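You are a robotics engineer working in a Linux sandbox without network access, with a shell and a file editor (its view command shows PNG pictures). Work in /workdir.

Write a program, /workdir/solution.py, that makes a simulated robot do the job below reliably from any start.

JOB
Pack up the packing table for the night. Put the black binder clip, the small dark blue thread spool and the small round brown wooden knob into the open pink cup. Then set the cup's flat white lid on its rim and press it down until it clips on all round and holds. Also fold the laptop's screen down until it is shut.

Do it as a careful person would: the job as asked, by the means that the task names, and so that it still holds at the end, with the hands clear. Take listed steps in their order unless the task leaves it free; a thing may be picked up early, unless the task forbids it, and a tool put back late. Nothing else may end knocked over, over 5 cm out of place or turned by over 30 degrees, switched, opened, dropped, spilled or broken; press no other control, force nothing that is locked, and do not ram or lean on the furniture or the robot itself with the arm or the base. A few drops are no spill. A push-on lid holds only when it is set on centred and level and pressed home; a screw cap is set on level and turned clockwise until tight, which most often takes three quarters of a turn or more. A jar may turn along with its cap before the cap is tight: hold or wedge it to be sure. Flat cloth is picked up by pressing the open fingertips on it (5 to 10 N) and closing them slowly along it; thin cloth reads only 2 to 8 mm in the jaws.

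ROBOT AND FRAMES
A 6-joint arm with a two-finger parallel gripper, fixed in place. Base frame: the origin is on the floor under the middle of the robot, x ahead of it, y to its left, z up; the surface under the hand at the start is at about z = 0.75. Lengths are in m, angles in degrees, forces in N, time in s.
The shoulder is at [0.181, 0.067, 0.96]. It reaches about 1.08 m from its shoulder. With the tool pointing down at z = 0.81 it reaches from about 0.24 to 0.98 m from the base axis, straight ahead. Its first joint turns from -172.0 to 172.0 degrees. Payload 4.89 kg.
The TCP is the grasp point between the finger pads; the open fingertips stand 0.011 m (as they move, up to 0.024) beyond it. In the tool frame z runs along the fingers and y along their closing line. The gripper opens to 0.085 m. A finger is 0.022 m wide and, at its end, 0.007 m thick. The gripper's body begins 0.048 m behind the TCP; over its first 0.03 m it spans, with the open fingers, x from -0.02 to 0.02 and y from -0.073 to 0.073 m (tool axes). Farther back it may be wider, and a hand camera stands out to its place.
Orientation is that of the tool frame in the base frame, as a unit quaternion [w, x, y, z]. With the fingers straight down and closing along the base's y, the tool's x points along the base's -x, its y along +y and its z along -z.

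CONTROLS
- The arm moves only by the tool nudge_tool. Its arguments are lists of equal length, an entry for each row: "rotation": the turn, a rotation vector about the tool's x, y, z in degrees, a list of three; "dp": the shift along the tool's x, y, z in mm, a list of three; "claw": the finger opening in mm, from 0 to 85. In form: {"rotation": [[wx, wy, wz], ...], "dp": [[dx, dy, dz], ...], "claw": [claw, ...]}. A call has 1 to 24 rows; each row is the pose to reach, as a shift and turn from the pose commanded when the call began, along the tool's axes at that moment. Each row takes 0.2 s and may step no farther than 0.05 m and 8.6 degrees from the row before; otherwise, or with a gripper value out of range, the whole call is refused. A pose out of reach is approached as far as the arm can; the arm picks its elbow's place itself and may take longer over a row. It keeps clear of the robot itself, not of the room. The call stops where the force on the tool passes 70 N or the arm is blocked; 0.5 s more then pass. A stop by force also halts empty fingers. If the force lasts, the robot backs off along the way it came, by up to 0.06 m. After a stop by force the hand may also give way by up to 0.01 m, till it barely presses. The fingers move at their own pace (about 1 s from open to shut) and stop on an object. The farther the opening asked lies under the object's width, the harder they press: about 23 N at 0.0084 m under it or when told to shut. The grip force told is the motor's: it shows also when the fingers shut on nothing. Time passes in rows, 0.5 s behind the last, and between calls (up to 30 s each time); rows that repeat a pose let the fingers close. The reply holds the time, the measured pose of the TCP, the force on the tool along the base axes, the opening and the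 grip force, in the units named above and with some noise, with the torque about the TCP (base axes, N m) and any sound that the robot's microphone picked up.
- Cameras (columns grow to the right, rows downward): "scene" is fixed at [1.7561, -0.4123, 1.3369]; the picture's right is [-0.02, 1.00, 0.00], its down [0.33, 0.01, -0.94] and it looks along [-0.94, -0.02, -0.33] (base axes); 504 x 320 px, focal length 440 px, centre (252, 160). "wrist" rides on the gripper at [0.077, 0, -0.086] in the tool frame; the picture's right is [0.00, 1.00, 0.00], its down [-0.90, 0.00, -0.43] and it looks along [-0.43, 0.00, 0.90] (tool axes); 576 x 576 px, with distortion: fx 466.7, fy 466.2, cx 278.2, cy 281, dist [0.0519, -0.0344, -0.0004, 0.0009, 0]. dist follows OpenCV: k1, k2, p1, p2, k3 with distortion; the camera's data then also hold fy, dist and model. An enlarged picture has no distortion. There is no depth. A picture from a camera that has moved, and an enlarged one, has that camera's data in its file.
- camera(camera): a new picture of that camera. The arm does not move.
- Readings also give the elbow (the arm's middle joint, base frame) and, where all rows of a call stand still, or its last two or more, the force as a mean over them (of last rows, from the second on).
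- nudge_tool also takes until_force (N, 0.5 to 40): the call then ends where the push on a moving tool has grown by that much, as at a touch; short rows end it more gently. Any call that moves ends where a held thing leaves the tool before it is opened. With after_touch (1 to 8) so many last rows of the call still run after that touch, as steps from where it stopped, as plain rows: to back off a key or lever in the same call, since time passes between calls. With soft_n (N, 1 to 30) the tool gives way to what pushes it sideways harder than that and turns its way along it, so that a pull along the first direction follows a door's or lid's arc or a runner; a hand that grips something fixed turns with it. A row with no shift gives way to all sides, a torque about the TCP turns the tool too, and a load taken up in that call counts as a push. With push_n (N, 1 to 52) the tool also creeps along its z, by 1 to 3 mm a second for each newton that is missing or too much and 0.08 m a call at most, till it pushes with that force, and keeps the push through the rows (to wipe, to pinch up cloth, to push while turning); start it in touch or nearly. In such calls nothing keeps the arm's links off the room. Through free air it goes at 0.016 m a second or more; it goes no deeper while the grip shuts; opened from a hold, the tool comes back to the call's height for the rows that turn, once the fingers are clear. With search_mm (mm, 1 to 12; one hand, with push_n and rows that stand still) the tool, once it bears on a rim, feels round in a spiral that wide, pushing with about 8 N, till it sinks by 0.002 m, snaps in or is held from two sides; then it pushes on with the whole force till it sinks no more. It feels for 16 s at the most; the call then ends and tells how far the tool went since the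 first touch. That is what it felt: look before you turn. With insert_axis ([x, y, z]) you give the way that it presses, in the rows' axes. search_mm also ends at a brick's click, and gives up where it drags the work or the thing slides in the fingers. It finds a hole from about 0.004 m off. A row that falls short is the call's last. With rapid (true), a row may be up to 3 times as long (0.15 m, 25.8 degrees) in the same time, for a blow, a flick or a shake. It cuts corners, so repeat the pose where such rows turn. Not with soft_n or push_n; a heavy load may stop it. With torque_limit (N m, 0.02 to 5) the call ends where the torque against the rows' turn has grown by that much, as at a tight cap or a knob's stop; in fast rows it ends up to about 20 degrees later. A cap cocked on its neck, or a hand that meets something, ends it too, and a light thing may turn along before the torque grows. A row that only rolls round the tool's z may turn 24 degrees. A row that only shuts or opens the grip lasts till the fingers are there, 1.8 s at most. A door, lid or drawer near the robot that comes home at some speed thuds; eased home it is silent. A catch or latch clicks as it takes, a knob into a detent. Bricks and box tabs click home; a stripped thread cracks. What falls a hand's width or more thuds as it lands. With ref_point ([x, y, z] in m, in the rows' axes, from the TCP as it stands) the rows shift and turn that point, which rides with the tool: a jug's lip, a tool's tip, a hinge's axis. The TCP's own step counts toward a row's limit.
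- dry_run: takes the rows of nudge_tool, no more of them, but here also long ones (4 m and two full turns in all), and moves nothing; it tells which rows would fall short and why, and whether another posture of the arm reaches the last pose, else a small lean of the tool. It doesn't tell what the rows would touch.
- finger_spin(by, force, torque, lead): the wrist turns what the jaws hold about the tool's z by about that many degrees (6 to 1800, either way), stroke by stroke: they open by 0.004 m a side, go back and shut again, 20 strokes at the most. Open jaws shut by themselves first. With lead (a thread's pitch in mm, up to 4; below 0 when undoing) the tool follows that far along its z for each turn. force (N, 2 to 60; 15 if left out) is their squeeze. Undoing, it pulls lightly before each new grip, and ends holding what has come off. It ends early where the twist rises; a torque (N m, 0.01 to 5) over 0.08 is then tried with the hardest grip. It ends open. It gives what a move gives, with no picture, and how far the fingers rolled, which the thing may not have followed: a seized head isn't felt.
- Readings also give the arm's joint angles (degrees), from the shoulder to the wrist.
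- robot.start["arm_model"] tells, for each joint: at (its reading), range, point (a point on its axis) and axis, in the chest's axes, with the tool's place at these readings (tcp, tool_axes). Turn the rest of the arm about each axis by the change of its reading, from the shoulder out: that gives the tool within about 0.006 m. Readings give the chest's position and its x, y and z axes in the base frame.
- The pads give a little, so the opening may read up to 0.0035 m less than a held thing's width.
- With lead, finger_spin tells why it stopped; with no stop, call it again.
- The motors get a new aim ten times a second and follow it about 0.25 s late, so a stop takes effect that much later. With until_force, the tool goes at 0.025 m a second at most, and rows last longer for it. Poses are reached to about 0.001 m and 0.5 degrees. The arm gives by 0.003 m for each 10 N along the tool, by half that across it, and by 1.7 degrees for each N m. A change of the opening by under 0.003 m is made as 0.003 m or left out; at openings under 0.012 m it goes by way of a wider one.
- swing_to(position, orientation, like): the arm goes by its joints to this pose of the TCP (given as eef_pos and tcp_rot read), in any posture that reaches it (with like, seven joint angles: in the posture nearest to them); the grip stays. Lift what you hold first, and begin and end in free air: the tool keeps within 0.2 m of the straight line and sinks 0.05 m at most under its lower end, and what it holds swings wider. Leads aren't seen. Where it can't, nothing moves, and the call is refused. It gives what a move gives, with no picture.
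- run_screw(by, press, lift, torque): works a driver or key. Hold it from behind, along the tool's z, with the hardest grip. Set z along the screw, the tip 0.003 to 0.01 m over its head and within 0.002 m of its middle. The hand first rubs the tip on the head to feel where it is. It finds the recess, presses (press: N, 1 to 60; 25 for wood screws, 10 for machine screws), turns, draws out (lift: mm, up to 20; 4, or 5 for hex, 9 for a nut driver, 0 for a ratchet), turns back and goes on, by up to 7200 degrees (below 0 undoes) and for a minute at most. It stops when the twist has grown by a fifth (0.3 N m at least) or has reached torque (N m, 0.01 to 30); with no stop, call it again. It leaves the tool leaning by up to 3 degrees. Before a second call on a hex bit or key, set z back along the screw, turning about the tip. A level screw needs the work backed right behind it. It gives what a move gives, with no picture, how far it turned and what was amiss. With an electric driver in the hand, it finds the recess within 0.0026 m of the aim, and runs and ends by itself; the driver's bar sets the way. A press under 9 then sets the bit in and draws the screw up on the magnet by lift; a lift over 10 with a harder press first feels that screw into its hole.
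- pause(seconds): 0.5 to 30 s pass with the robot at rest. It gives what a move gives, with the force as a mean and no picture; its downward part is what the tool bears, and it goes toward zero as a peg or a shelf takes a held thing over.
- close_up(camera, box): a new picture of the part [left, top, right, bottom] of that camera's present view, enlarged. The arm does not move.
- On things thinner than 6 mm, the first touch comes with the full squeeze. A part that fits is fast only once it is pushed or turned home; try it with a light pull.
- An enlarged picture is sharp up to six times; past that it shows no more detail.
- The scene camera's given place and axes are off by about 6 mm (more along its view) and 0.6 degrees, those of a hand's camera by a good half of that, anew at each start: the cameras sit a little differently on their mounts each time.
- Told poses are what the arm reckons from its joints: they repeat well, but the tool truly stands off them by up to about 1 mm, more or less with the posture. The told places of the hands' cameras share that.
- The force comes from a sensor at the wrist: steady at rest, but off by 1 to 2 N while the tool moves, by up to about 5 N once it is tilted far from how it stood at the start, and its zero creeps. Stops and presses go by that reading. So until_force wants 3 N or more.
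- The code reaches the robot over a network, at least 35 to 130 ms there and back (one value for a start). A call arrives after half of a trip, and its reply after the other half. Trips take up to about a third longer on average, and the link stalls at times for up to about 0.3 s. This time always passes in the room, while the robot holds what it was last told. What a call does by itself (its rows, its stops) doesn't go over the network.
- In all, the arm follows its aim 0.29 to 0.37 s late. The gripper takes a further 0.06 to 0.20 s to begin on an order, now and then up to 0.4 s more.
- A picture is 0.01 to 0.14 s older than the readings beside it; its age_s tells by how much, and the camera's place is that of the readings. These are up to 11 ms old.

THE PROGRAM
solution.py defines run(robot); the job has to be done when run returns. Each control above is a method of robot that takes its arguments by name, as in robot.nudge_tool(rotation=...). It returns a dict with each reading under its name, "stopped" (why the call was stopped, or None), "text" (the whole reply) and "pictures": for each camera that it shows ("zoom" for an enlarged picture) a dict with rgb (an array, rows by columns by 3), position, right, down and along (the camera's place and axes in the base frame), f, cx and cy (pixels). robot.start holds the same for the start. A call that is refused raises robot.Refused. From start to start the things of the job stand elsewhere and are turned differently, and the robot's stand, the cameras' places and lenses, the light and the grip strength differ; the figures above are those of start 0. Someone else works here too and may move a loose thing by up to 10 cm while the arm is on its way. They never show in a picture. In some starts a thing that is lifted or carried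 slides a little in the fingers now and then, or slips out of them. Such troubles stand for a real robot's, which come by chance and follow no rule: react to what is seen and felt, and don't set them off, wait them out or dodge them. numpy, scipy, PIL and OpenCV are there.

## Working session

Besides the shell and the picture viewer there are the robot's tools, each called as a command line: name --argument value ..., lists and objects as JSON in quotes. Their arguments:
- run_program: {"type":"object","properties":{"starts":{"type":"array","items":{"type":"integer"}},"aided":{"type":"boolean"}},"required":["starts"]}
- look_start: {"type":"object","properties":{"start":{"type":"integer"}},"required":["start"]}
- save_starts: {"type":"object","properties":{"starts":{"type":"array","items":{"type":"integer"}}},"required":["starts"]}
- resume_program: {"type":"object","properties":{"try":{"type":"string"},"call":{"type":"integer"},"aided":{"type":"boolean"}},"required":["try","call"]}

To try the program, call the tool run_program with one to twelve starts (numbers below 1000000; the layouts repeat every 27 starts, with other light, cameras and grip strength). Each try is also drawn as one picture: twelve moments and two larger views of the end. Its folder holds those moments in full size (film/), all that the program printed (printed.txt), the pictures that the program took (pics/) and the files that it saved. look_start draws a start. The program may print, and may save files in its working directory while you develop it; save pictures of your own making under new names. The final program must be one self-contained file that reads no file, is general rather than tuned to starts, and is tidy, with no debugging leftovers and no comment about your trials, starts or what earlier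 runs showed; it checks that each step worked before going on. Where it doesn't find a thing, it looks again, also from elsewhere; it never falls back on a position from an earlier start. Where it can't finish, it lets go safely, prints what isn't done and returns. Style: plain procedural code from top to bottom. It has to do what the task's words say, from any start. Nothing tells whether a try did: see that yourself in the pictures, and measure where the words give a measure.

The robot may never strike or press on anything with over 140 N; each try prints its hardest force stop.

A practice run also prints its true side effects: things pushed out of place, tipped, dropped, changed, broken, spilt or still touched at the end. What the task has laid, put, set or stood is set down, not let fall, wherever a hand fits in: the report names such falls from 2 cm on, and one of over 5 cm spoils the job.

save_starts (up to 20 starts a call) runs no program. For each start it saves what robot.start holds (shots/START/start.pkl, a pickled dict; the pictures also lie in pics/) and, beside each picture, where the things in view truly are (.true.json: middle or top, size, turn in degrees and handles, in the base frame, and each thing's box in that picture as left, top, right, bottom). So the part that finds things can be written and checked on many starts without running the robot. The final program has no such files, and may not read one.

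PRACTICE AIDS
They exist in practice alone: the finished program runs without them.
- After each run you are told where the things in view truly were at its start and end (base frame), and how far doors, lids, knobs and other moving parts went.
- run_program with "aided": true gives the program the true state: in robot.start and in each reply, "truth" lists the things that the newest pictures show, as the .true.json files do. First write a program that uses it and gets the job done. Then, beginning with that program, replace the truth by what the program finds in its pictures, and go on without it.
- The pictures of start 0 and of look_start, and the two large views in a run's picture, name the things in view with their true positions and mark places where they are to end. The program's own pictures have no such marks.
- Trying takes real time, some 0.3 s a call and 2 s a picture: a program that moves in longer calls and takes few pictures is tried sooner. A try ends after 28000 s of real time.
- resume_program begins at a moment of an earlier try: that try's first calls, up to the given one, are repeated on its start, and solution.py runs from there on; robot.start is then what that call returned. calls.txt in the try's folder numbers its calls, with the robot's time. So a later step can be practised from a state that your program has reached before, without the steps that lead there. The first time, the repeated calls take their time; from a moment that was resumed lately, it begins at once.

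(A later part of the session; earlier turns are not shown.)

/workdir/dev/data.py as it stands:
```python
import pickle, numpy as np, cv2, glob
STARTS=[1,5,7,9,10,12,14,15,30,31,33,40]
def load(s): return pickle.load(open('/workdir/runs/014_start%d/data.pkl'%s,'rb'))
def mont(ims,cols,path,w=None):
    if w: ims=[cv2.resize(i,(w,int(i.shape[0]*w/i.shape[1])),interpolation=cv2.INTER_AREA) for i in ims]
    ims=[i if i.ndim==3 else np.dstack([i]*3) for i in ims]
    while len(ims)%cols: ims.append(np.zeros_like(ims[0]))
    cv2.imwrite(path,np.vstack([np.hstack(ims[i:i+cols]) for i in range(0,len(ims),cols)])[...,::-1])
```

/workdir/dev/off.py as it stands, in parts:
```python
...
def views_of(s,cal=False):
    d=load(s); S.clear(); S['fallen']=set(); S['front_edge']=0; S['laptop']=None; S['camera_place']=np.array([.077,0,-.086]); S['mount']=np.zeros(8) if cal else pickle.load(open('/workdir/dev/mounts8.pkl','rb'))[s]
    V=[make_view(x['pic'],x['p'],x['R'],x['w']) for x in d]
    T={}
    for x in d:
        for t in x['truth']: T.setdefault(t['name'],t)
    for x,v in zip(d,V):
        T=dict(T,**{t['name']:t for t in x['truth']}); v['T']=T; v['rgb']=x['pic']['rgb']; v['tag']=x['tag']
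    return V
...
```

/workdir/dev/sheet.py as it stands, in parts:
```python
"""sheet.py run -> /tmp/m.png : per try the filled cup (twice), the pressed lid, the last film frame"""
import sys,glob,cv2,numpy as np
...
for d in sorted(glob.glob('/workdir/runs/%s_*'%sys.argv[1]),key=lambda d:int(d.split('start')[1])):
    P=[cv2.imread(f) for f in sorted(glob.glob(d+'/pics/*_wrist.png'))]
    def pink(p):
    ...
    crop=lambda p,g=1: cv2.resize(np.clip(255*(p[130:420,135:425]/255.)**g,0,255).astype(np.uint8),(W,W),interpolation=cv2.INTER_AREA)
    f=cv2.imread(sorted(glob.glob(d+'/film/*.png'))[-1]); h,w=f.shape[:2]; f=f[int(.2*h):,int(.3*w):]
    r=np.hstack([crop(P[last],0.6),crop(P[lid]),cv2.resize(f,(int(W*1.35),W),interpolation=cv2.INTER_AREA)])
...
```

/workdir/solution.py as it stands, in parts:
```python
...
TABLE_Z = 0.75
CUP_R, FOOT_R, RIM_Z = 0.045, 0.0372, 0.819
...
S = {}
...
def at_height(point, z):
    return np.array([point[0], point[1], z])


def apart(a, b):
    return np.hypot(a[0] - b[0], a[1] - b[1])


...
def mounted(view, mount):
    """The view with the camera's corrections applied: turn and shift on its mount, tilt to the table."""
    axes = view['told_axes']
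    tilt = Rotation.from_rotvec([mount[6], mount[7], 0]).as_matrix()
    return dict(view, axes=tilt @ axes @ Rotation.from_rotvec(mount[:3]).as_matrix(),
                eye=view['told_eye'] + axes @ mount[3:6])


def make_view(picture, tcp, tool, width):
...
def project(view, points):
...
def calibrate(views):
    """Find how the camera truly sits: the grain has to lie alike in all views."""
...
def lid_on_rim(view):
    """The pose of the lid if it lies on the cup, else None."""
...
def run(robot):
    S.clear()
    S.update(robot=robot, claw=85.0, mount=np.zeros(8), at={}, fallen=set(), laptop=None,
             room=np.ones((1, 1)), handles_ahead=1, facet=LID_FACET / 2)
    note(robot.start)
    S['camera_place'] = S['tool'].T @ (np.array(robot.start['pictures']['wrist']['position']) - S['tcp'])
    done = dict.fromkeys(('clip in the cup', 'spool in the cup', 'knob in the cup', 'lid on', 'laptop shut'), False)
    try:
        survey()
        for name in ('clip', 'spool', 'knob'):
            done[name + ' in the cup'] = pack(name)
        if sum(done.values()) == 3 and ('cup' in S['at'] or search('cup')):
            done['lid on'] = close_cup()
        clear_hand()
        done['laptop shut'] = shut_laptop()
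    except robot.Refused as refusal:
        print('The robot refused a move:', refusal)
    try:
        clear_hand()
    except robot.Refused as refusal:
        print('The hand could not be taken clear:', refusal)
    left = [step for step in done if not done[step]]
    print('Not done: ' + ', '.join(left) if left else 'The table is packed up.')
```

run_program --starts '[16,17,18,19,20,21,22,23,24,25,26]'

```text
start 16: the program ran to its end; ended at 282 s after 154 calls; force stops 0; side effects: none; picture: runs/062_start16/film.png
truly, at the start (base frame, m): binder clip middle [0.554, -0.037, 0.758], turned -18.0 degrees; dessert cup middle [0.593, -0.773, 0.785], turned -109.0 degrees; thread spool middle [0.41, -0.177, 0.765], turned 43.0 degrees; drawer knob middle [0.372, -0.871, 0.762], turned -109.0 degrees; laptop lid middle [0.607, -0.437, 0.853], turned to 128.0 degrees (shut 0.0, open 135.0); tape packet middle [0.01, -0.85, 0.947], turned 172.0 degrees
truly, at the end (base frame, m): dessert cup middle [0.594, -0.774, 0.785], turned -108.0 degrees; laptop lid middle [0.783, -0.397, 0.768], turned to -0.0 degrees (shut 0.0, open 135.0); laptop middle [0.781, -0.398, 0.757], turned 102.0 degrees; tag punch lever middle [0.929, -0.07, 0.886], turned to -0.0 degrees (shut 0.0, open 48.0); swing tag middle [0.7, -0.14, 0.75], turned -85.0 degrees; tag punch middle [0.935, -0.07, 0.779], turned -90.0 degrees; swing tag middle [0.7, -0.078, 0.75], turned -91.0 degrees; paper cup middle [0.91, -0.73, 0.798], turned -180.0 degrees; swing tag middle [0.7, -0.016, 0.75], turned -92.0 degrees; crumpled tissue middle [0.722, -0.735, 0.77], turned -160.0 degrees
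truly, parts that move: laptop lid turns from 0 (shut) to 135 (open) degrees: 128 at the start, -0 to 128 on the way, -0 at the end; tag punch lever turns from 0 (shut) to 48 (open) degrees: -0 at the start, -0 to -0 on the way, -0 at the end; snap press ram slides from 0 (shut) to 60 (open) mm: -0 at the start, -0 to -0 on the way, -0 at the end; snap press lever turns from 0 (shut) to 55 (open) degrees: -0 at the start, -0 to -0 on the way, -0 at the end
The table is packed up.

start 17: the program ran to its end; ended at 303 s after 165 calls; force stops 0; side effects: none; picture: runs/062_start17/film.png
truly, at the start (base frame, m): binder clip middle [0.413, -0.107, 0.758], turned -123.0 degrees; dessert cup middle [0.522, -0.827, 0.785], turned 68.0 degrees; thread spool middle [0.503, -0.283, 0.765], turned 37.0 degrees; drawer knob middle [0.321, -0.865, 0.762], turned 96.0 degrees; laptop lid middle [0.557, -0.437, 0.853], turned to 128.0 degrees (shut 0.0, open 135.0); lid middle [0.42, -0.68, 0.755], turned 180.0 degrees
truly, at the end (base frame, m): dessert cup middle [0.523, -0.827, 0.785], turned 68.0 degrees; laptop lid middle [0.734, -0.398, 0.768], turned to -0.0 degrees (shut 0.0, open 135.0); laptop middle [0.732, -0.398, 0.757], turned 102.0 degrees; tag punch lever middle [0.879, -0.07, 0.886], turned to -0.0 degrees (shut 0.0, open 48.0); swing tag middle [0.65, -0.14, 0.75], turned -85.0 degrees; tag punch middle [0.885, -0.07, 0.779], turned -90.0 degrees; swing tag middle [0.65, -0.078, 0.75], turned -91.0 degrees; paper cup middle [0.86, -0.73, 0.798], turned -180.0 degrees; swing tag middle [0.65, -0.016, 0.75], turned -92.0 degrees; crumpled tissue middle [0.672, -0.735, 0.77], turned -160.0 degrees
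truly, parts that move: laptop lid turns from 0 (shut) to 135 (open) degrees: 128 at the start, -0 to 128 on the way, -0 at the end; snap press lever turns from 0 (shut) to 55 (open) degrees: -0 at the start, -0 to -0 on the way, -0 at the end; tag punch lever turns from 0 (shut) to 48 (open) degrees: -0 at the start, -0 to -0 on the way, -0 at the end; snap press ram slides from 0 (shut) to 60 (open) mm: -0 at the start, -0 to -0 on the way, -0 at the end
The fingers did not get hold of the spool.
The table is packed up.

start 18: the program ran to its end; ended at 349 s after 213 calls; force stops 0; side effects: none; picture: runs/062_start18/film.png
truly, at the start (base frame, m): binder clip middle [0.406, 0.056, 0.758], turned 99.0 degrees; dessert cup middle [0.534, -0.792, 0.785], turned -6.0 degrees; thread spool middle [0.529, -0.236, 0.765], turned 36.0 degrees; drawer knob middle [0.421, -0.871, 0.762], turned 5.0 degrees; laptop lid middle [0.557, -0.437, 0.853], turned to 128.0 degrees (shut 0.0, open 135.0)
truly, at the end (base frame, m): dessert cup middle [0.534, -0.792, 0.785], turned -6.0 degrees; laptop lid middle [0.732, -0.399, 0.768], turned to -0.0 degrees (shut 0.0, open 135.0); laptop middle [0.73, -0.399, 0.757], turned 102.0 degrees; tag punch lever middle [0.879, -0.07, 0.886], turned to -0.0 degrees (shut 0.0, open 48.0); swing tag middle [0.65, -0.14, 0.75], turned -85.0 degrees; tag punch middle [0.885, -0.07, 0.779], turned -90.0 degrees; swing tag middle [0.65, -0.078, 0.75], turned -91.0 degrees; paper cup middle [0.86, -0.73, 0.798], turned -180.0 degrees; swing tag middle [0.65, -0.016, 0.75], turned -92.0 degrees; crumpled tissue middle [0.672, -0.735, 0.77], turned -160.0 degrees
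truly, parts that move: laptop lid turns from 0 (shut) to 135 (open) degrees: 128 at the start, -0 to 128 on the way, -0 at the end; snap press lever turns from 0 (shut) to 55 (open) degrees: -0 at the start, -0 to -0 on the way, -0 at the end; snap press ram slides from 0 (shut) to 60 (open) mm: -0 at the start, -0 to -0 on the way, -0 at the end; badge die tray slides from 0 (shut) to 80 (open) mm: 0 at the start, 0 to 0 on the way, 0 at the end; tag punch lever turns from 0 (shut) to 48 (open) degrees: -0 at the start, -0 to -0 on the way, -0 at the end
The lid did not get on to the cup.
The fingers did not keep hold of the lid.
The table is packed up.

start 19: the program ran to its end; ended at 370 s after 204 calls; force stops 0; side effects: none; picture: runs/062_start19/film.png
truly, at the start (base frame, m): binder clip middle [0.376, -0.027, 0.758], turned -48.0 degrees; dessert cup middle [0.545, -0.825, 0.785], turned -140.0 degrees; thread spool middle [0.509, -0.117, 0.765], turned 53.0 degrees; drawer knob middle [0.45, -0.873, 0.762], turned -68.0 degrees; laptop lid middle [0.557, -0.437, 0.853], turned to 128.0 degrees (shut 0.0, open 135.0)
truly, at the end (base frame, m): dessert cup middle [0.546, -0.827, 0.785], turned -140.0 degrees; laptop lid middle [0.732, -0.398, 0.768], turned to -0.0 degrees (shut 0.0, open 135.0); laptop middle [0.73, -0.398, 0.757], turned 102.0 degrees; tag punch lever middle [0.879, -0.07, 0.886], turned to -0.0 degrees (shut 0.0, open 48.0); swing tag middle [0.65, -0.14, 0.75], turned -85.0 degrees; tag punch middle [0.885, -0.07, 0.779], turned -90.0 degrees; swing tag middle [0.65, -0.078, 0.75], turned -91.0 degrees; swing tag middle [0.65, -0.016, 0.75], turned -92.0 degrees; crumpled tissue middle [0.672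, -0.735, 0.77], turned -160.0 degrees
truly, parts that move: laptop lid turns from 0 (shut) to 135 (open) degrees: 128 at the start, -0 to 128 on the way, -0 at the end; snap press ram slides from 0 (shut) to 60 (open) mm: -0 at the start, -0 to -0 on the way, -0 at the end; tag punch lever turns from 0 (shut) to 48 (open) degrees: -0 at the start, -0 to -0 on the way, -0 at the end
The spool slipped out of the fingers.
The lid did not get on to the cup.
The table is packed up.

start 20: the program ran to its end; ended at 268 s after 155 calls; force stops 0; side effects: none; picture: runs/062_start20/film.png
truly, at the start (base frame, m): binder clip middle [0.367, -0.239, 0.758], turned -169.0 degrees; dessert cup middle [0.482, -0.876, 0.785], turned -68.0 degrees; thread spool middle [0.335, -0.133, 0.765], turned 141.0 degrees; drawer knob middle [0.368, -0.813, 0.762], turned 18.0 degrees; laptop lid middle [0.557, -0.487, 0.853], turned to 128.0 degrees (shut 0.0, open 135.0); tape packet middle [-0.04, -0.9, 0.947], turned 172.0 degrees
truly, at the end (base frame, m): dessert cup middle [0.481, -0.876, 0.785], turned -67.0 degrees; laptop lid middle [0.732, -0.448, 0.768], turned to -0.0 degrees (shut 0.0, open 135.0); laptop middle [0.73, -0.449, 0.757], turned 102.0 degrees; tag punch lever middle [0.879, -0.12, 0.886], turned to -0.0 degrees (shut 0.0, open 48.0); swing tag middle [0.65, -0.19, 0.75], turned -85.0 degrees; tag punch middle [0.885, -0.12, 0.779], turned -90.0 degrees; swing tag middle [0.65, -0.128, 0.75], turned -91.0 degrees; paper cup middle [0.86, -0.78, 0.798], turned 180.0 degrees; swing tag middle [0.65, -0.066, 0.75], turned -92.0 degrees; crumpled tissue middle [0.672, -0.785, 0.77], turned -160.0 degrees
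truly, parts that move: laptop lid turns from 0 (shut) to 135 (open) degrees: 128 at the start, -0 to 128 on the way, -0 at the end; snap press lever turns from 0 (shut) to 55 (open) degrees: -0 at the start, -0 to -0 on the way, -0 at the end; tag punch lever turns from 0 (shut) to 48 (open) degrees: -0 at the start, -0 to -0 on the way, -0 at the end; snap press ram slides from 0 (shut) to 60 (open) mm: -0 at the start, -0 to -0 on the way, -0 at the end
The table is packed up.

start 21: the program ran to its end; ended at 278 s after 167 calls; force stops 0; side effects: none; picture: runs/062_start21/film.png
truly, at the start (base frame, m): binder clip middle [0.621, -0.112, 0.758], turned 138.0 degrees; dessert cup middle [0.572, -0.835, 0.785], turned 78.0 degrees; thread spool middle [0.54, -0.282, 0.765], turned -115.0 degrees; drawer knob middle [0.61, -0.719, 0.762], turned 31.0 degrees; laptop lid middle [0.607, -0.437, 0.853], turned to 128.0 degrees (shut 0.0, open 135.0)
truly, at the end (base frame, m): dessert cup middle [0.573, -0.836, 0.785], turned 78.0 degrees; laptop lid middle [0.78, -0.398, 0.768], turned to -0.0 degrees (shut 0.0, open 135.0); laptop middle [0.778, -0.398, 0.757], turned 102.0 degrees; tag punch lever middle [0.929, -0.07, 0.886], turned to -0.0 degrees (shut 0.0, open 48.0); swing tag middle [0.7, -0.14, 0.75], turned -85.0 degrees; tag punch middle [0.935, -0.07, 0.779], turned -90.0 degrees; swing tag middle [0.7, -0.078, 0.75], turned -91.0 degrees; paper cup middle [0.91, -0.73, 0.798], turned -180.0 degrees; swing tag middle [0.7, -0.016, 0.75], turned -92.0 degrees; crumpled tissue middle [0.722, -0.735, 0.77], turned -160.0 degrees
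truly, parts that move: laptop lid turns from 0 (shut) to 135 (open) degrees: 128 at the start, -0 to 128 on the way, -0 at the end; tag punch lever turns from 0 (shut) to 48 (open) degrees: -0 at the start, -0 to -0 on the way, -0 at the end; snap press ram slides from 0 (shut) to 60 (open) mm: -0 at the start, -0 to -0 on the way, -0 at the end; snap press lever turns from 0 (shut) to 55 (open) degrees: -0 at the start, -0 to -0 on the way, -0 at the end
The table is packed up.

start 22: the program ran to its end; ended at 475 s after 277 calls; force stops 0; side effects: none; picture: runs/062_start22/film.png
truly, at the start (base frame, m): binder clip middle [0.509, -0.285, 0.758], turned 21.0 degrees; dessert cup middle [0.589, -0.851, 0.785], turned 163.0 degrees; thread spool middle [0.53, -0.433, 0.765], turned -84.0 degrees; drawer knob middle [0.405, -0.812, 0.762], turned 71.0 degrees; laptop lid middle [0.607, -0.487, 0.853], turned to 128.0 degrees (shut 0.0, open 135.0); snap press lever middle [0.851, 0.07, 1.1], turned to -0.0 degrees (shut 0.0, open 55.0); swing tag middle [0.7, -0.128, 0.75], turned -91.0 degrees; swing tag middle [0.7, -0.066, 0.75], turned -92.0 degrees; swing tag middle [0.7, -0.19, 0.75], turned -85.0 degrees; tag punch lever middle [0.929, -0.12, 0.886], turned to -0.0 degrees (shut 0.0, open 48.0); snap stud middle [0.713, 0.043, 0.755], turned 180.0 degrees; snap press ram middle [0.88, 0.07, 0.888], slid to -0.0 (shut 0.0, open 0.06); snap stud middle [0.747, 0.043, 0.755], turned 180.0 degrees; stud dish middle [0.73, 0.06, 0.756], turned 180.0 degrees; snap stud middle [0.713, 0.077, 0.755], turned 180.0 degrees; snap stud middle [0.747, 0.077, 0.755], turned 180.0 degrees
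truly, at the end (base frame, m): dessert cup middle [0.59, -0.852, 0.785], turned 163.0 degrees; laptop lid middle [0.785, -0.448, 0.768], turned to -0.0 degrees (shut 0.0, open 135.0); laptop middle [0.783, -0.449, 0.757], turned 102.0 degrees; tag punch lever middle [0.929, -0.12, 0.886], turned to -0.0 degrees (shut 0.0, open 48.0); swing tag middle [0.7, -0.19, 0.75], turned -85.0 degrees; tag punch middle [0.935, -0.12, 0.779], turned -90.0 degrees; swing tag middle [0.7, -0.128, 0.75], turned -91.0 degrees; paper cup middle [0.91, -0.78, 0.798], turned -180.0 degrees; swing tag middle [0.7, -0.066, 0.75], turned -92.0 degrees; crumpled tissue middle [0.722, -0.785, 0.77], turned -160.0 degrees
truly, parts that move: laptop lid turns from 0 (shut) to 135 (open) degrees: 128 at the start, -0 to 128 on the way, -0 at the end; snap press lever turns from 0 (shut) to 55 (open) degrees: -0 at the start, -0 to -0 on the way, -0 at the end; tag punch lever turns from 0 (shut) to 48 (open) degrees: -0 at the start, -0 to -0 on the way, -0 at the end; snap press ram slides from 0 (shut) to 60 (open) mm: -0 at the start, -0 to -0 on the way, -0 at the end
The lid did not get on to the cup.
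The fingers did not keep hold of the lid.
The lid did not get on to the cup.
The fingers did not keep hold of the lid.
The table is packed up.

start 23: the program ran to its end; ended at 312 s after 180 calls; force stops 0; side effects: none; picture: runs/062_start23/film.png
truly, at the start (base frame, m): binder clip middle [0.424, -0.028, 0.758], turned -82.0 degrees; dessert cup middle [0.568, -0.877, 0.785], turned -90.0 degrees; thread spool middle [0.474, -0.365, 0.765], turned -96.0 degrees; drawer knob middle [0.485, -0.824, 0.762], turned 78.0 degrees; laptop lid middle [0.607, -0.487, 0.853], turned to 128.0 degrees (shut 0.0, open 135.0); snap press lever middle [0.851, 0.07, 1.1], turned to -0.0 degrees (shut 0.0, open 55.0)
truly, at the end (base frame, m): dessert cup middle [0.57, -0.881, 0.785], turned -91.0 degrees; laptop lid middle [0.782, -0.448, 0.768], turned to -0.0 degrees (shut 0.0, open 135.0); laptop middle [0.78, -0.449, 0.757], turned 102.0 degrees; tag punch lever middle [0.929, -0.12, 0.886], turned to -0.0 degrees (shut 0.0, open 48.0); swing tag middle [0.7, -0.19, 0.75], turned -85.0 degrees; tag punch middle [0.935, -0.12, 0.779], turned -90.0 degrees; swing tag middle [0.7, -0.128, 0.75], turned -91.0 degrees; paper cup middle [0.91, -0.78, 0.798], turned 180.0 degrees; swing tag middle [0.7, -0.066, 0.75], turned -92.0 degrees; crumpled tissue middle [0.722, -0.785, 0.77], turned -160.0 degrees
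truly, parts that move: laptop lid turns from 0 (shut) to 135 (open) degrees: 128 at the start, -0 to 128 on the way, -0 at the end; snap press lever turns from 0 (shut) to 55 (open) degrees: -0 at the start, -0 to -0 on the way, -0 at the end; tag punch lever turns from 0 (shut) to 48 (open) degrees: -0 at the start, -0 to -0 on the way, -0 at the end; snap press ram slides from 0 (shut) to 60 (open) mm: -0 at the start, -0 to -0 on the way, -0 at the end
The clip slipped out of the fingers.
The spool slipped out of the fingers.
The table is packed up.

start 24: the program ran to its end; ended at 338 s after 188 calls; force stops 0; side effects: none; picture: runs/062_start24/film.png
truly, at the start (base frame, m): binder clip middle [0.486, -0.213, 0.758], turned -55.0 degrees; dessert cup middle [0.499, -0.79, 0.785], turned 86.0 degrees; thread spool middle [0.395, -0.397, 0.765], turned -86.0 degrees; drawer knob middle [0.276, -0.754, 0.762], turned -178.0 degrees; laptop lid middle [0.507, -0.437, 0.853], turned to 128.0 degrees (shut 0.0, open 135.0)
truly, at the end (base frame, m): dessert cup middle [0.5, -0.791, 0.785], turned 88.0 degrees; laptop lid middle [0.682, -0.399, 0.768], turned to -0.0 degrees (shut 0.0, open 135.0); laptop middle [0.68, -0.399, 0.757], turned 102.0 degrees; tag punch lever middle [0.829, -0.07, 0.886], turned to -0.0 degrees (shut 0.0, open 48.0); swing tag middle [0.6, -0.14, 0.75], turned -85.0 degrees; tag punch middle [0.835, -0.07, 0.779], turned -90.0 degrees; swing tag middle [0.6, -0.078, 0.75], turned -91.0 degrees; paper cup middle [0.81, -0.73, 0.798], turned -180.0 degrees; swing tag middle [0.6, -0.016, 0.75], turned -92.0 degrees; crumpled tissue middle [0.622, -0.735, 0.77], turned -160.0 degrees
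truly, parts that move: laptop lid turns from 0 (shut) to 135 (open) degrees: 128 at the start, -0 to 128 on the way, -0 at the end; snap press lever turns from 0 (shut) to 55 (open) degrees: -0 at the start, -0 to -0 on the way, -0 at the end; tag punch lever turns from 0 (shut) to 48 (open) degrees: -0 at the start, -0 to -0 on the way, -0 at the end; snap press ram slides from 0 (shut) to 60 (open) mm: -0 at the start, -0 to -0 on the way, -0 at the end
The spool slipped out of the fingers.
The fingers did not keep hold of the lid.
The table is packed up.

start 25: the program ran to its end; ended at 306 s after 163 calls; force stops 0; side effects: none; picture: runs/062_start25/film.png
truly, at the start (base frame, m): binder clip middle [0.447, -0.06, 0.758], turned 127.0 degrees; dessert cup middle [0.505, -0.843, 0.785], turned -89.0 degrees; thread spool middle [0.472, -0.243, 0.765], turned -79.0 degrees; drawer knob middle [0.254, -0.876, 0.762], turned 92.0 degrees; laptop lid middle [0.507, -0.437, 0.853], turned to 128.0 degrees (shut 0.0, open 135.0)
truly, at the end (base frame, m): dessert cup middle [0.507, -0.845, 0.785], turned -87.0 degrees; laptop lid middle [0.683, -0.398, 0.768], turned to -0.0 degrees (shut 0.0, open 135.0); laptop middle [0.682, -0.398, 0.757], turned 102.0 degrees; tag punch lever middle [0.829, -0.07, 0.886], turned to -0.0 degrees (shut 0.0, open 48.0); swing tag middle [0.6, -0.14, 0.75], turned -85.0 degrees; tag punch middle [0.835, -0.07, 0.779], turned -90.0 degrees; swing tag middle [0.6, -0.078, 0.75], turned -91.0 degrees; paper cup middle [0.81, -0.73, 0.798], turned -180.0 degrees; swing tag middle [0.6, -0.016, 0.75], turned -92.0 degrees; crumpled tissue middle [0.622, -0.735, 0.77], turned -160.0 degrees
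truly, parts that move: laptop lid turns from 0 (shut) to 135 (open) degrees: 128 at the start, -0 to 128 on the way, -0 at the end; tag punch lever turns from 0 (shut) to 48 (open) degrees: -0 at the start, -0 to -0 on the way, -0 at the end
The table is packed up.

start 26: the program ran to its end; ended at 264 s after 154 calls; force stops 0; side effects: none; picture: runs/062_start26/film.png
truly, at the start (base frame, m): binder clip middle [0.42, -0.061, 0.758], turned -142.0 degrees; dessert cup middle [0.456, -0.878, 0.785], turned -39.0 degrees; thread spool middle [0.29, -0.227, 0.765], turned -107.0 degrees; drawer knob middle [0.346, -0.852, 0.762], turned -84.0 degrees; laptop lid middle [0.507, -0.487, 0.853], turned to 128.0 degrees (shut 0.0, open 135.0)
truly, at the end (base frame, m): dessert cup middle [0.456, -0.879, 0.785], turned -38.0 degrees; laptop lid middle [0.682, -0.448, 0.768], turned to -0.0 degrees (shut 0.0, open 135.0); laptop middle [0.68, -0.448, 0.757], turned 102.0 degrees; tag punch lever middle [0.829, -0.12, 0.886], turned to -0.0 degrees (shut 0.0, open 48.0); swing tag middle [0.6, -0.19, 0.75], turned -85.0 degrees; tag punch middle [0.835, -0.12, 0.779], turned -90.0 degrees; swing tag middle [0.6, -0.128, 0.75], turned -91.0 degrees; paper cup middle [0.81, -0.78, 0.798], turned -180.0 degrees; swing tag middle [0.6, -0.066, 0.75], turned -92.0 degrees; crumpled tissue middle [0.622, -0.785, 0.77], turned -160.0 degrees
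truly, parts that move: laptop lid turns from 0 (shut) to 135 (open) degrees: 128 at the start, -0 to 128 on the way, -0 at the end; tag punch lever turns from 0 (shut) to 48 (open) degrees: -0 at the start, -0 to -0 on the way, -0 at the end
The table is packed up.
```

```bash
cd /workdir/dev && cat > sheet2.py <<'E'
from off import *
import json
CUP={16:(.594,-.774),17:(.523,-.827),18:(.534,-.792),19:(.546,-.827),20:(.481,-.876),21:(.573,-.836),22:(.59,-.852),23:(.57,-.881),24:(.5,-.791),25:(.507,-.845),26:(.456,-.879)}
rows=[];W=190
for s,c in CUP.items():
    d='/workdir/runs/062_start%d'%s; c=np.array([*c,TABLE_Z]); V=[]
    S.clear(); S.update(mount=np.zeros(8),camera_place=np.zeros(3),at={'cup':c},fallen=set(),laptop=None)
    for f in sorted(glob.glob(d+'/pics/*_wrist.png'))[1:]:
        j=json.load(open(f[:-3]+'json')); j['rgb']=cv2.imread(f)[...,::-1].copy()
        A=np.column_stack([j['right'],j['down'],j['along']]); R=A@np.array([[0,1,0],[-.903,0,-.43],[-.43,0,.903]])
        S['camera_place']=np.array([.077,0,-.086]); v=make_view(j,np.array(j['position'])-R@S['camera_place'],R,0.085); v['rgb']=j['rgb']; v['tcp']=np.array(j['position'])-R@S['camera_place']; V.append(v)
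    calibrate(V[3:8]); V=[mounted(v,S['mount']) for v in V]
    inside=[v for v in V[8:] if apart(v['tcp'],c)<0.035 and 0.92<v['tcp'][2]<0.97]
    seat=[v for v in V[8:] if 0.02<apart(v['tcp'],c)<0.07 and 0.88<v['tcp'][2]<0.92 and np.linalg.norm(project(v,at_height(c,RIM_Z))-[280,300])<60]
    L=[lid_on_rim(v) for v in seat[-2:]]
    print(s,len(inside),*['| lower edge %.1f mm, tilt %.1f, off %.1f mm'%(1000*(l[2]-TABLE_Z),np.degrees(np.hypot(*l[3:])),1000*apart(l,c)) for l in L])
    def crop(v,r,g):
        u=project(v,at_height(c,0.80)).astype(int); p=v['rgb'][max(u[1]-r,0):u[1]+r,max(u[0]-r,0):u[0]+r]
        return cv2.resize(np.clip(255*(p/255.)**g,0,255).astype(np.uint8),(W,W),interpolation=cv2.INTER_AREA)[...,::-1]
    r=np.hstack([crop(inside[0],100,.55),crop(inside[-1],100,.55),crop(seat[-1],150,1),cv2.resize(cv2.imread(sorted(glob.glob(d+'/film/*.png'))[-1]),(300,W),interpolation=cv2.INTER_AREA)])
    cv2.putText(r,str(s),(3,16),0,0.6,(0,255,255),2); rows.append(r)
rows.append(rows[0]*0)
cv2.imwrite('/tmp/m.png',np.vstack([np.hstack(rows[i:i+2]) for i in range(0,12,2)]))
E
python sheet2.py; cmp ../solution.py ../runs/062_start26/solution.py && echo same file
```

```text
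16 3 | lower edge 64.7 mm, tilt 0.2, off 1.2 mm | lower edge 63.5 mm, tilt 0.4, off 1.7 mm
17 3 | lower edge 66.7 mm, tilt 0.3, off 1.4 mm | lower edge 65.6 mm, tilt 0.3, off 1.8 mm
18 3 | lower edge 64.4 mm, tilt 0.4, off 1.3 mm | lower edge 63.4 mm, tilt 0.2, off 0.8 mm
19 3 | lower edge 66.0 mm, tilt 0.2, off 1.4 mm | lower edge 64.6 mm, tilt 0.3, off 1.3 mm
20 3 | lower edge 65.2 mm, tilt 0.4, off 2.9 mm | lower edge 64.1 mm, tilt 0.4, off 2.7 mm
21 3 | lower edge 64.6 mm, tilt 0.2, off 1.4 mm | lower edge 63.4 mm, tilt 0.2, off 1.4 mm
22 3 | lower edge 64.6 mm, tilt 0.4, off 1.5 mm | lower edge 63.5 mm, tilt 0.4, off 1.7 mm
23 3 | lower edge 65.2 mm, tilt 0.2, off 1.1 mm | lower edge 64.1 mm, tilt 0.1, off 1.2 mm
24 3 | lower edge 65.7 mm, tilt 0.4, off 2.3 mm | lower edge 64.4 mm, tilt 0.5, off 2.1 mm
25 3 | lower edge 65.9 mm, tilt 0.1, off 3.2 mm | lower edge 64.6 mm, tilt 0.2, off 3.2 mm
26 3 | lower edge 64.2 mm, tilt 0.1, off 2.3 mm | lower edge 63.0 mm, tilt 0.1, off 2.6 mm
same file
```

View /tmp/m.png

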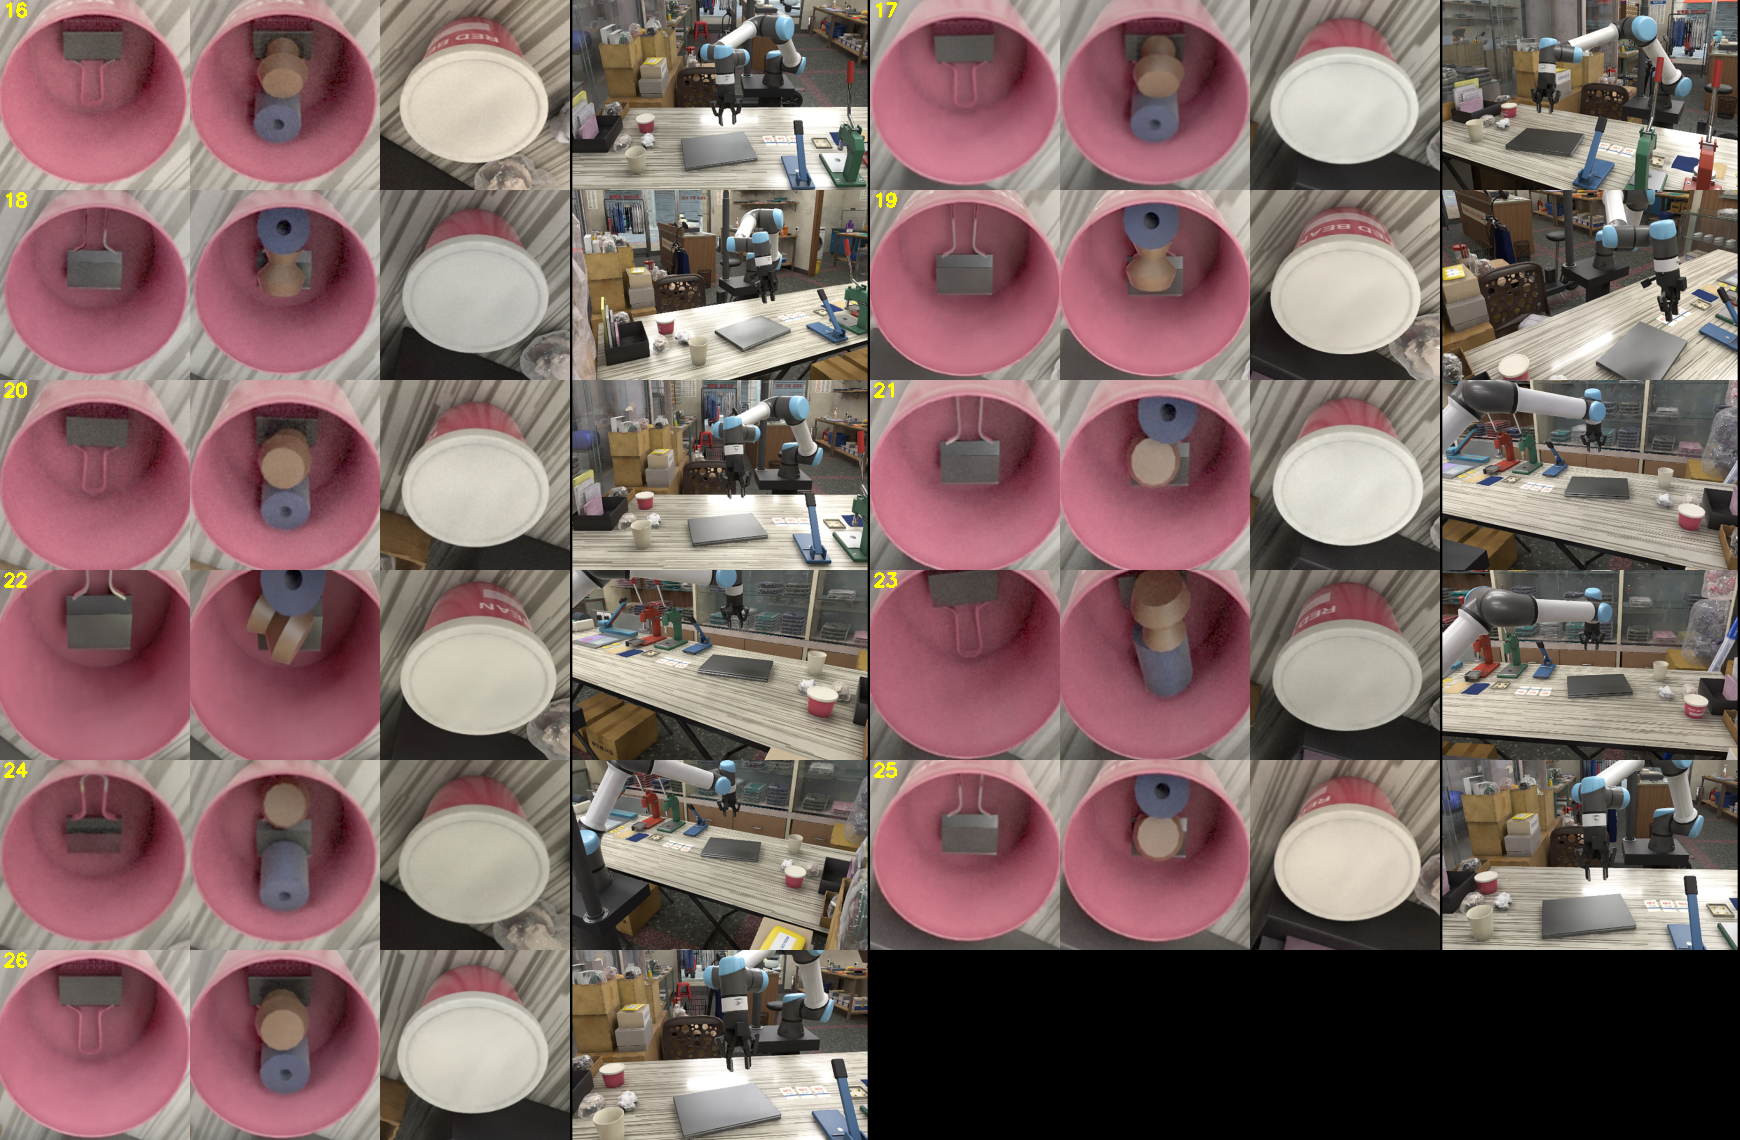

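```bash
cd /workdir/dev && cat > /tmp/a.py <<'E'
import glob,cv2,numpy as np
rows=[]
for s,lo,n in ((17,11,4),(18,17,12),(19,19,12),(22,17,12),(22,29,12),(24,19,8)):
    F=sorted(glob.glob('/workdir/runs/062_start%d/pics/*_wrist.png'%s))[lo:lo+n]
    ims=[]
    for f in F:
        i=cv2.resize(cv2.imread(f),(140,140),interpolation=cv2.INTER_AREA); cv2.putText(i,'%d:%s'%(s,f.split('/')[-1][:3]),(2,12),0,0.4,(0,255,255),1); ims.append(i)
    rows.append(np.hstack(ims+[ims[0]*0]*(12-len(ims))))
cv2.imwrite('/tmp/m.png',np.vstack(rows))
E
python /tmp/a.py
```

```text
(no output)
```

View /tmp/m.png

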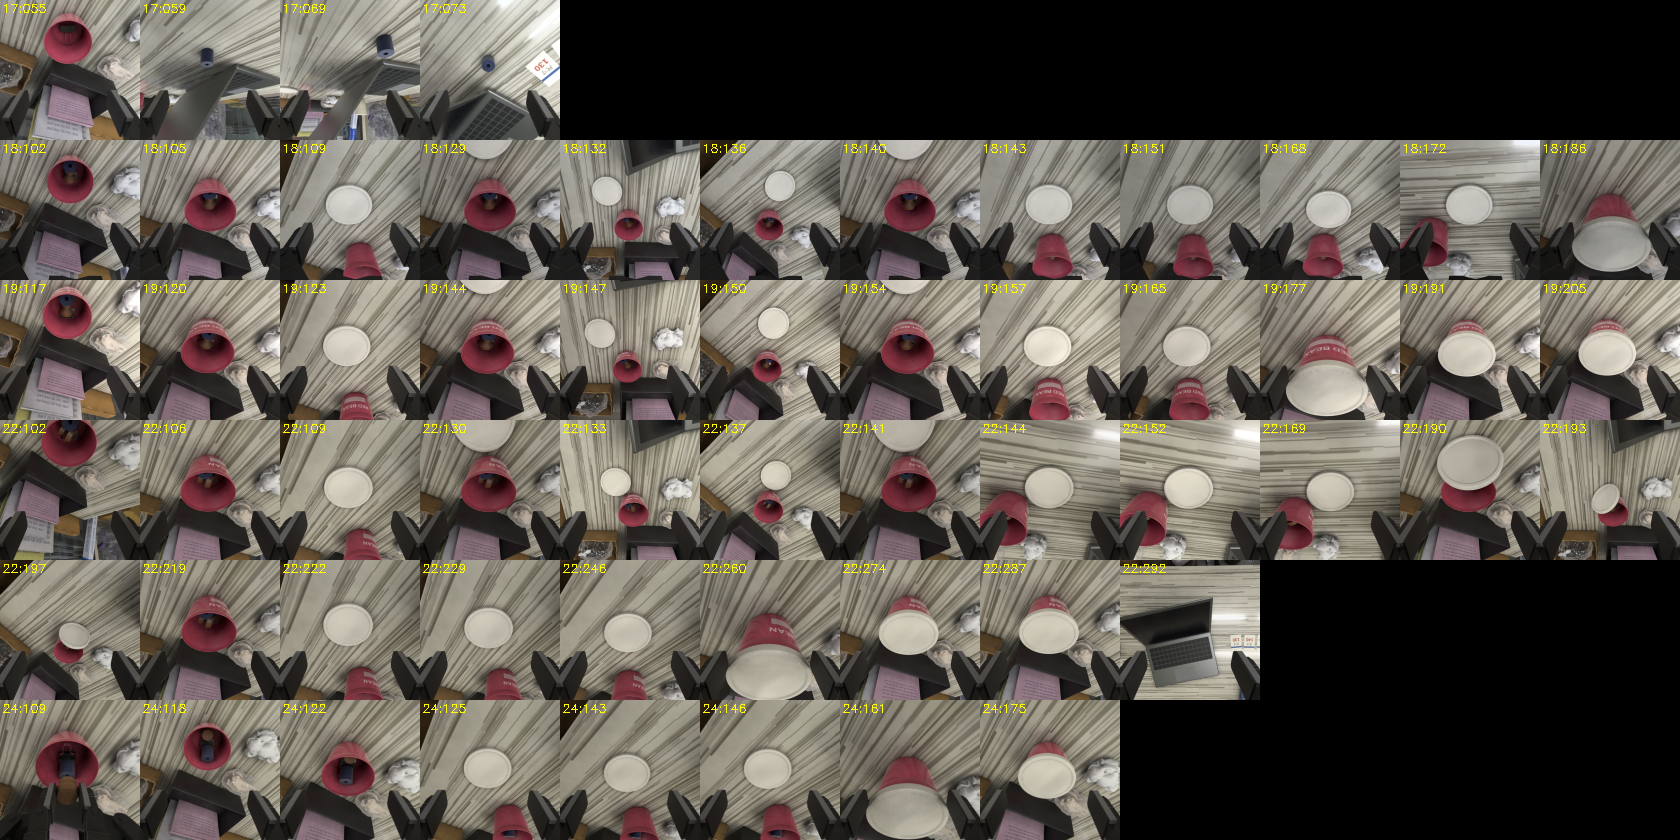

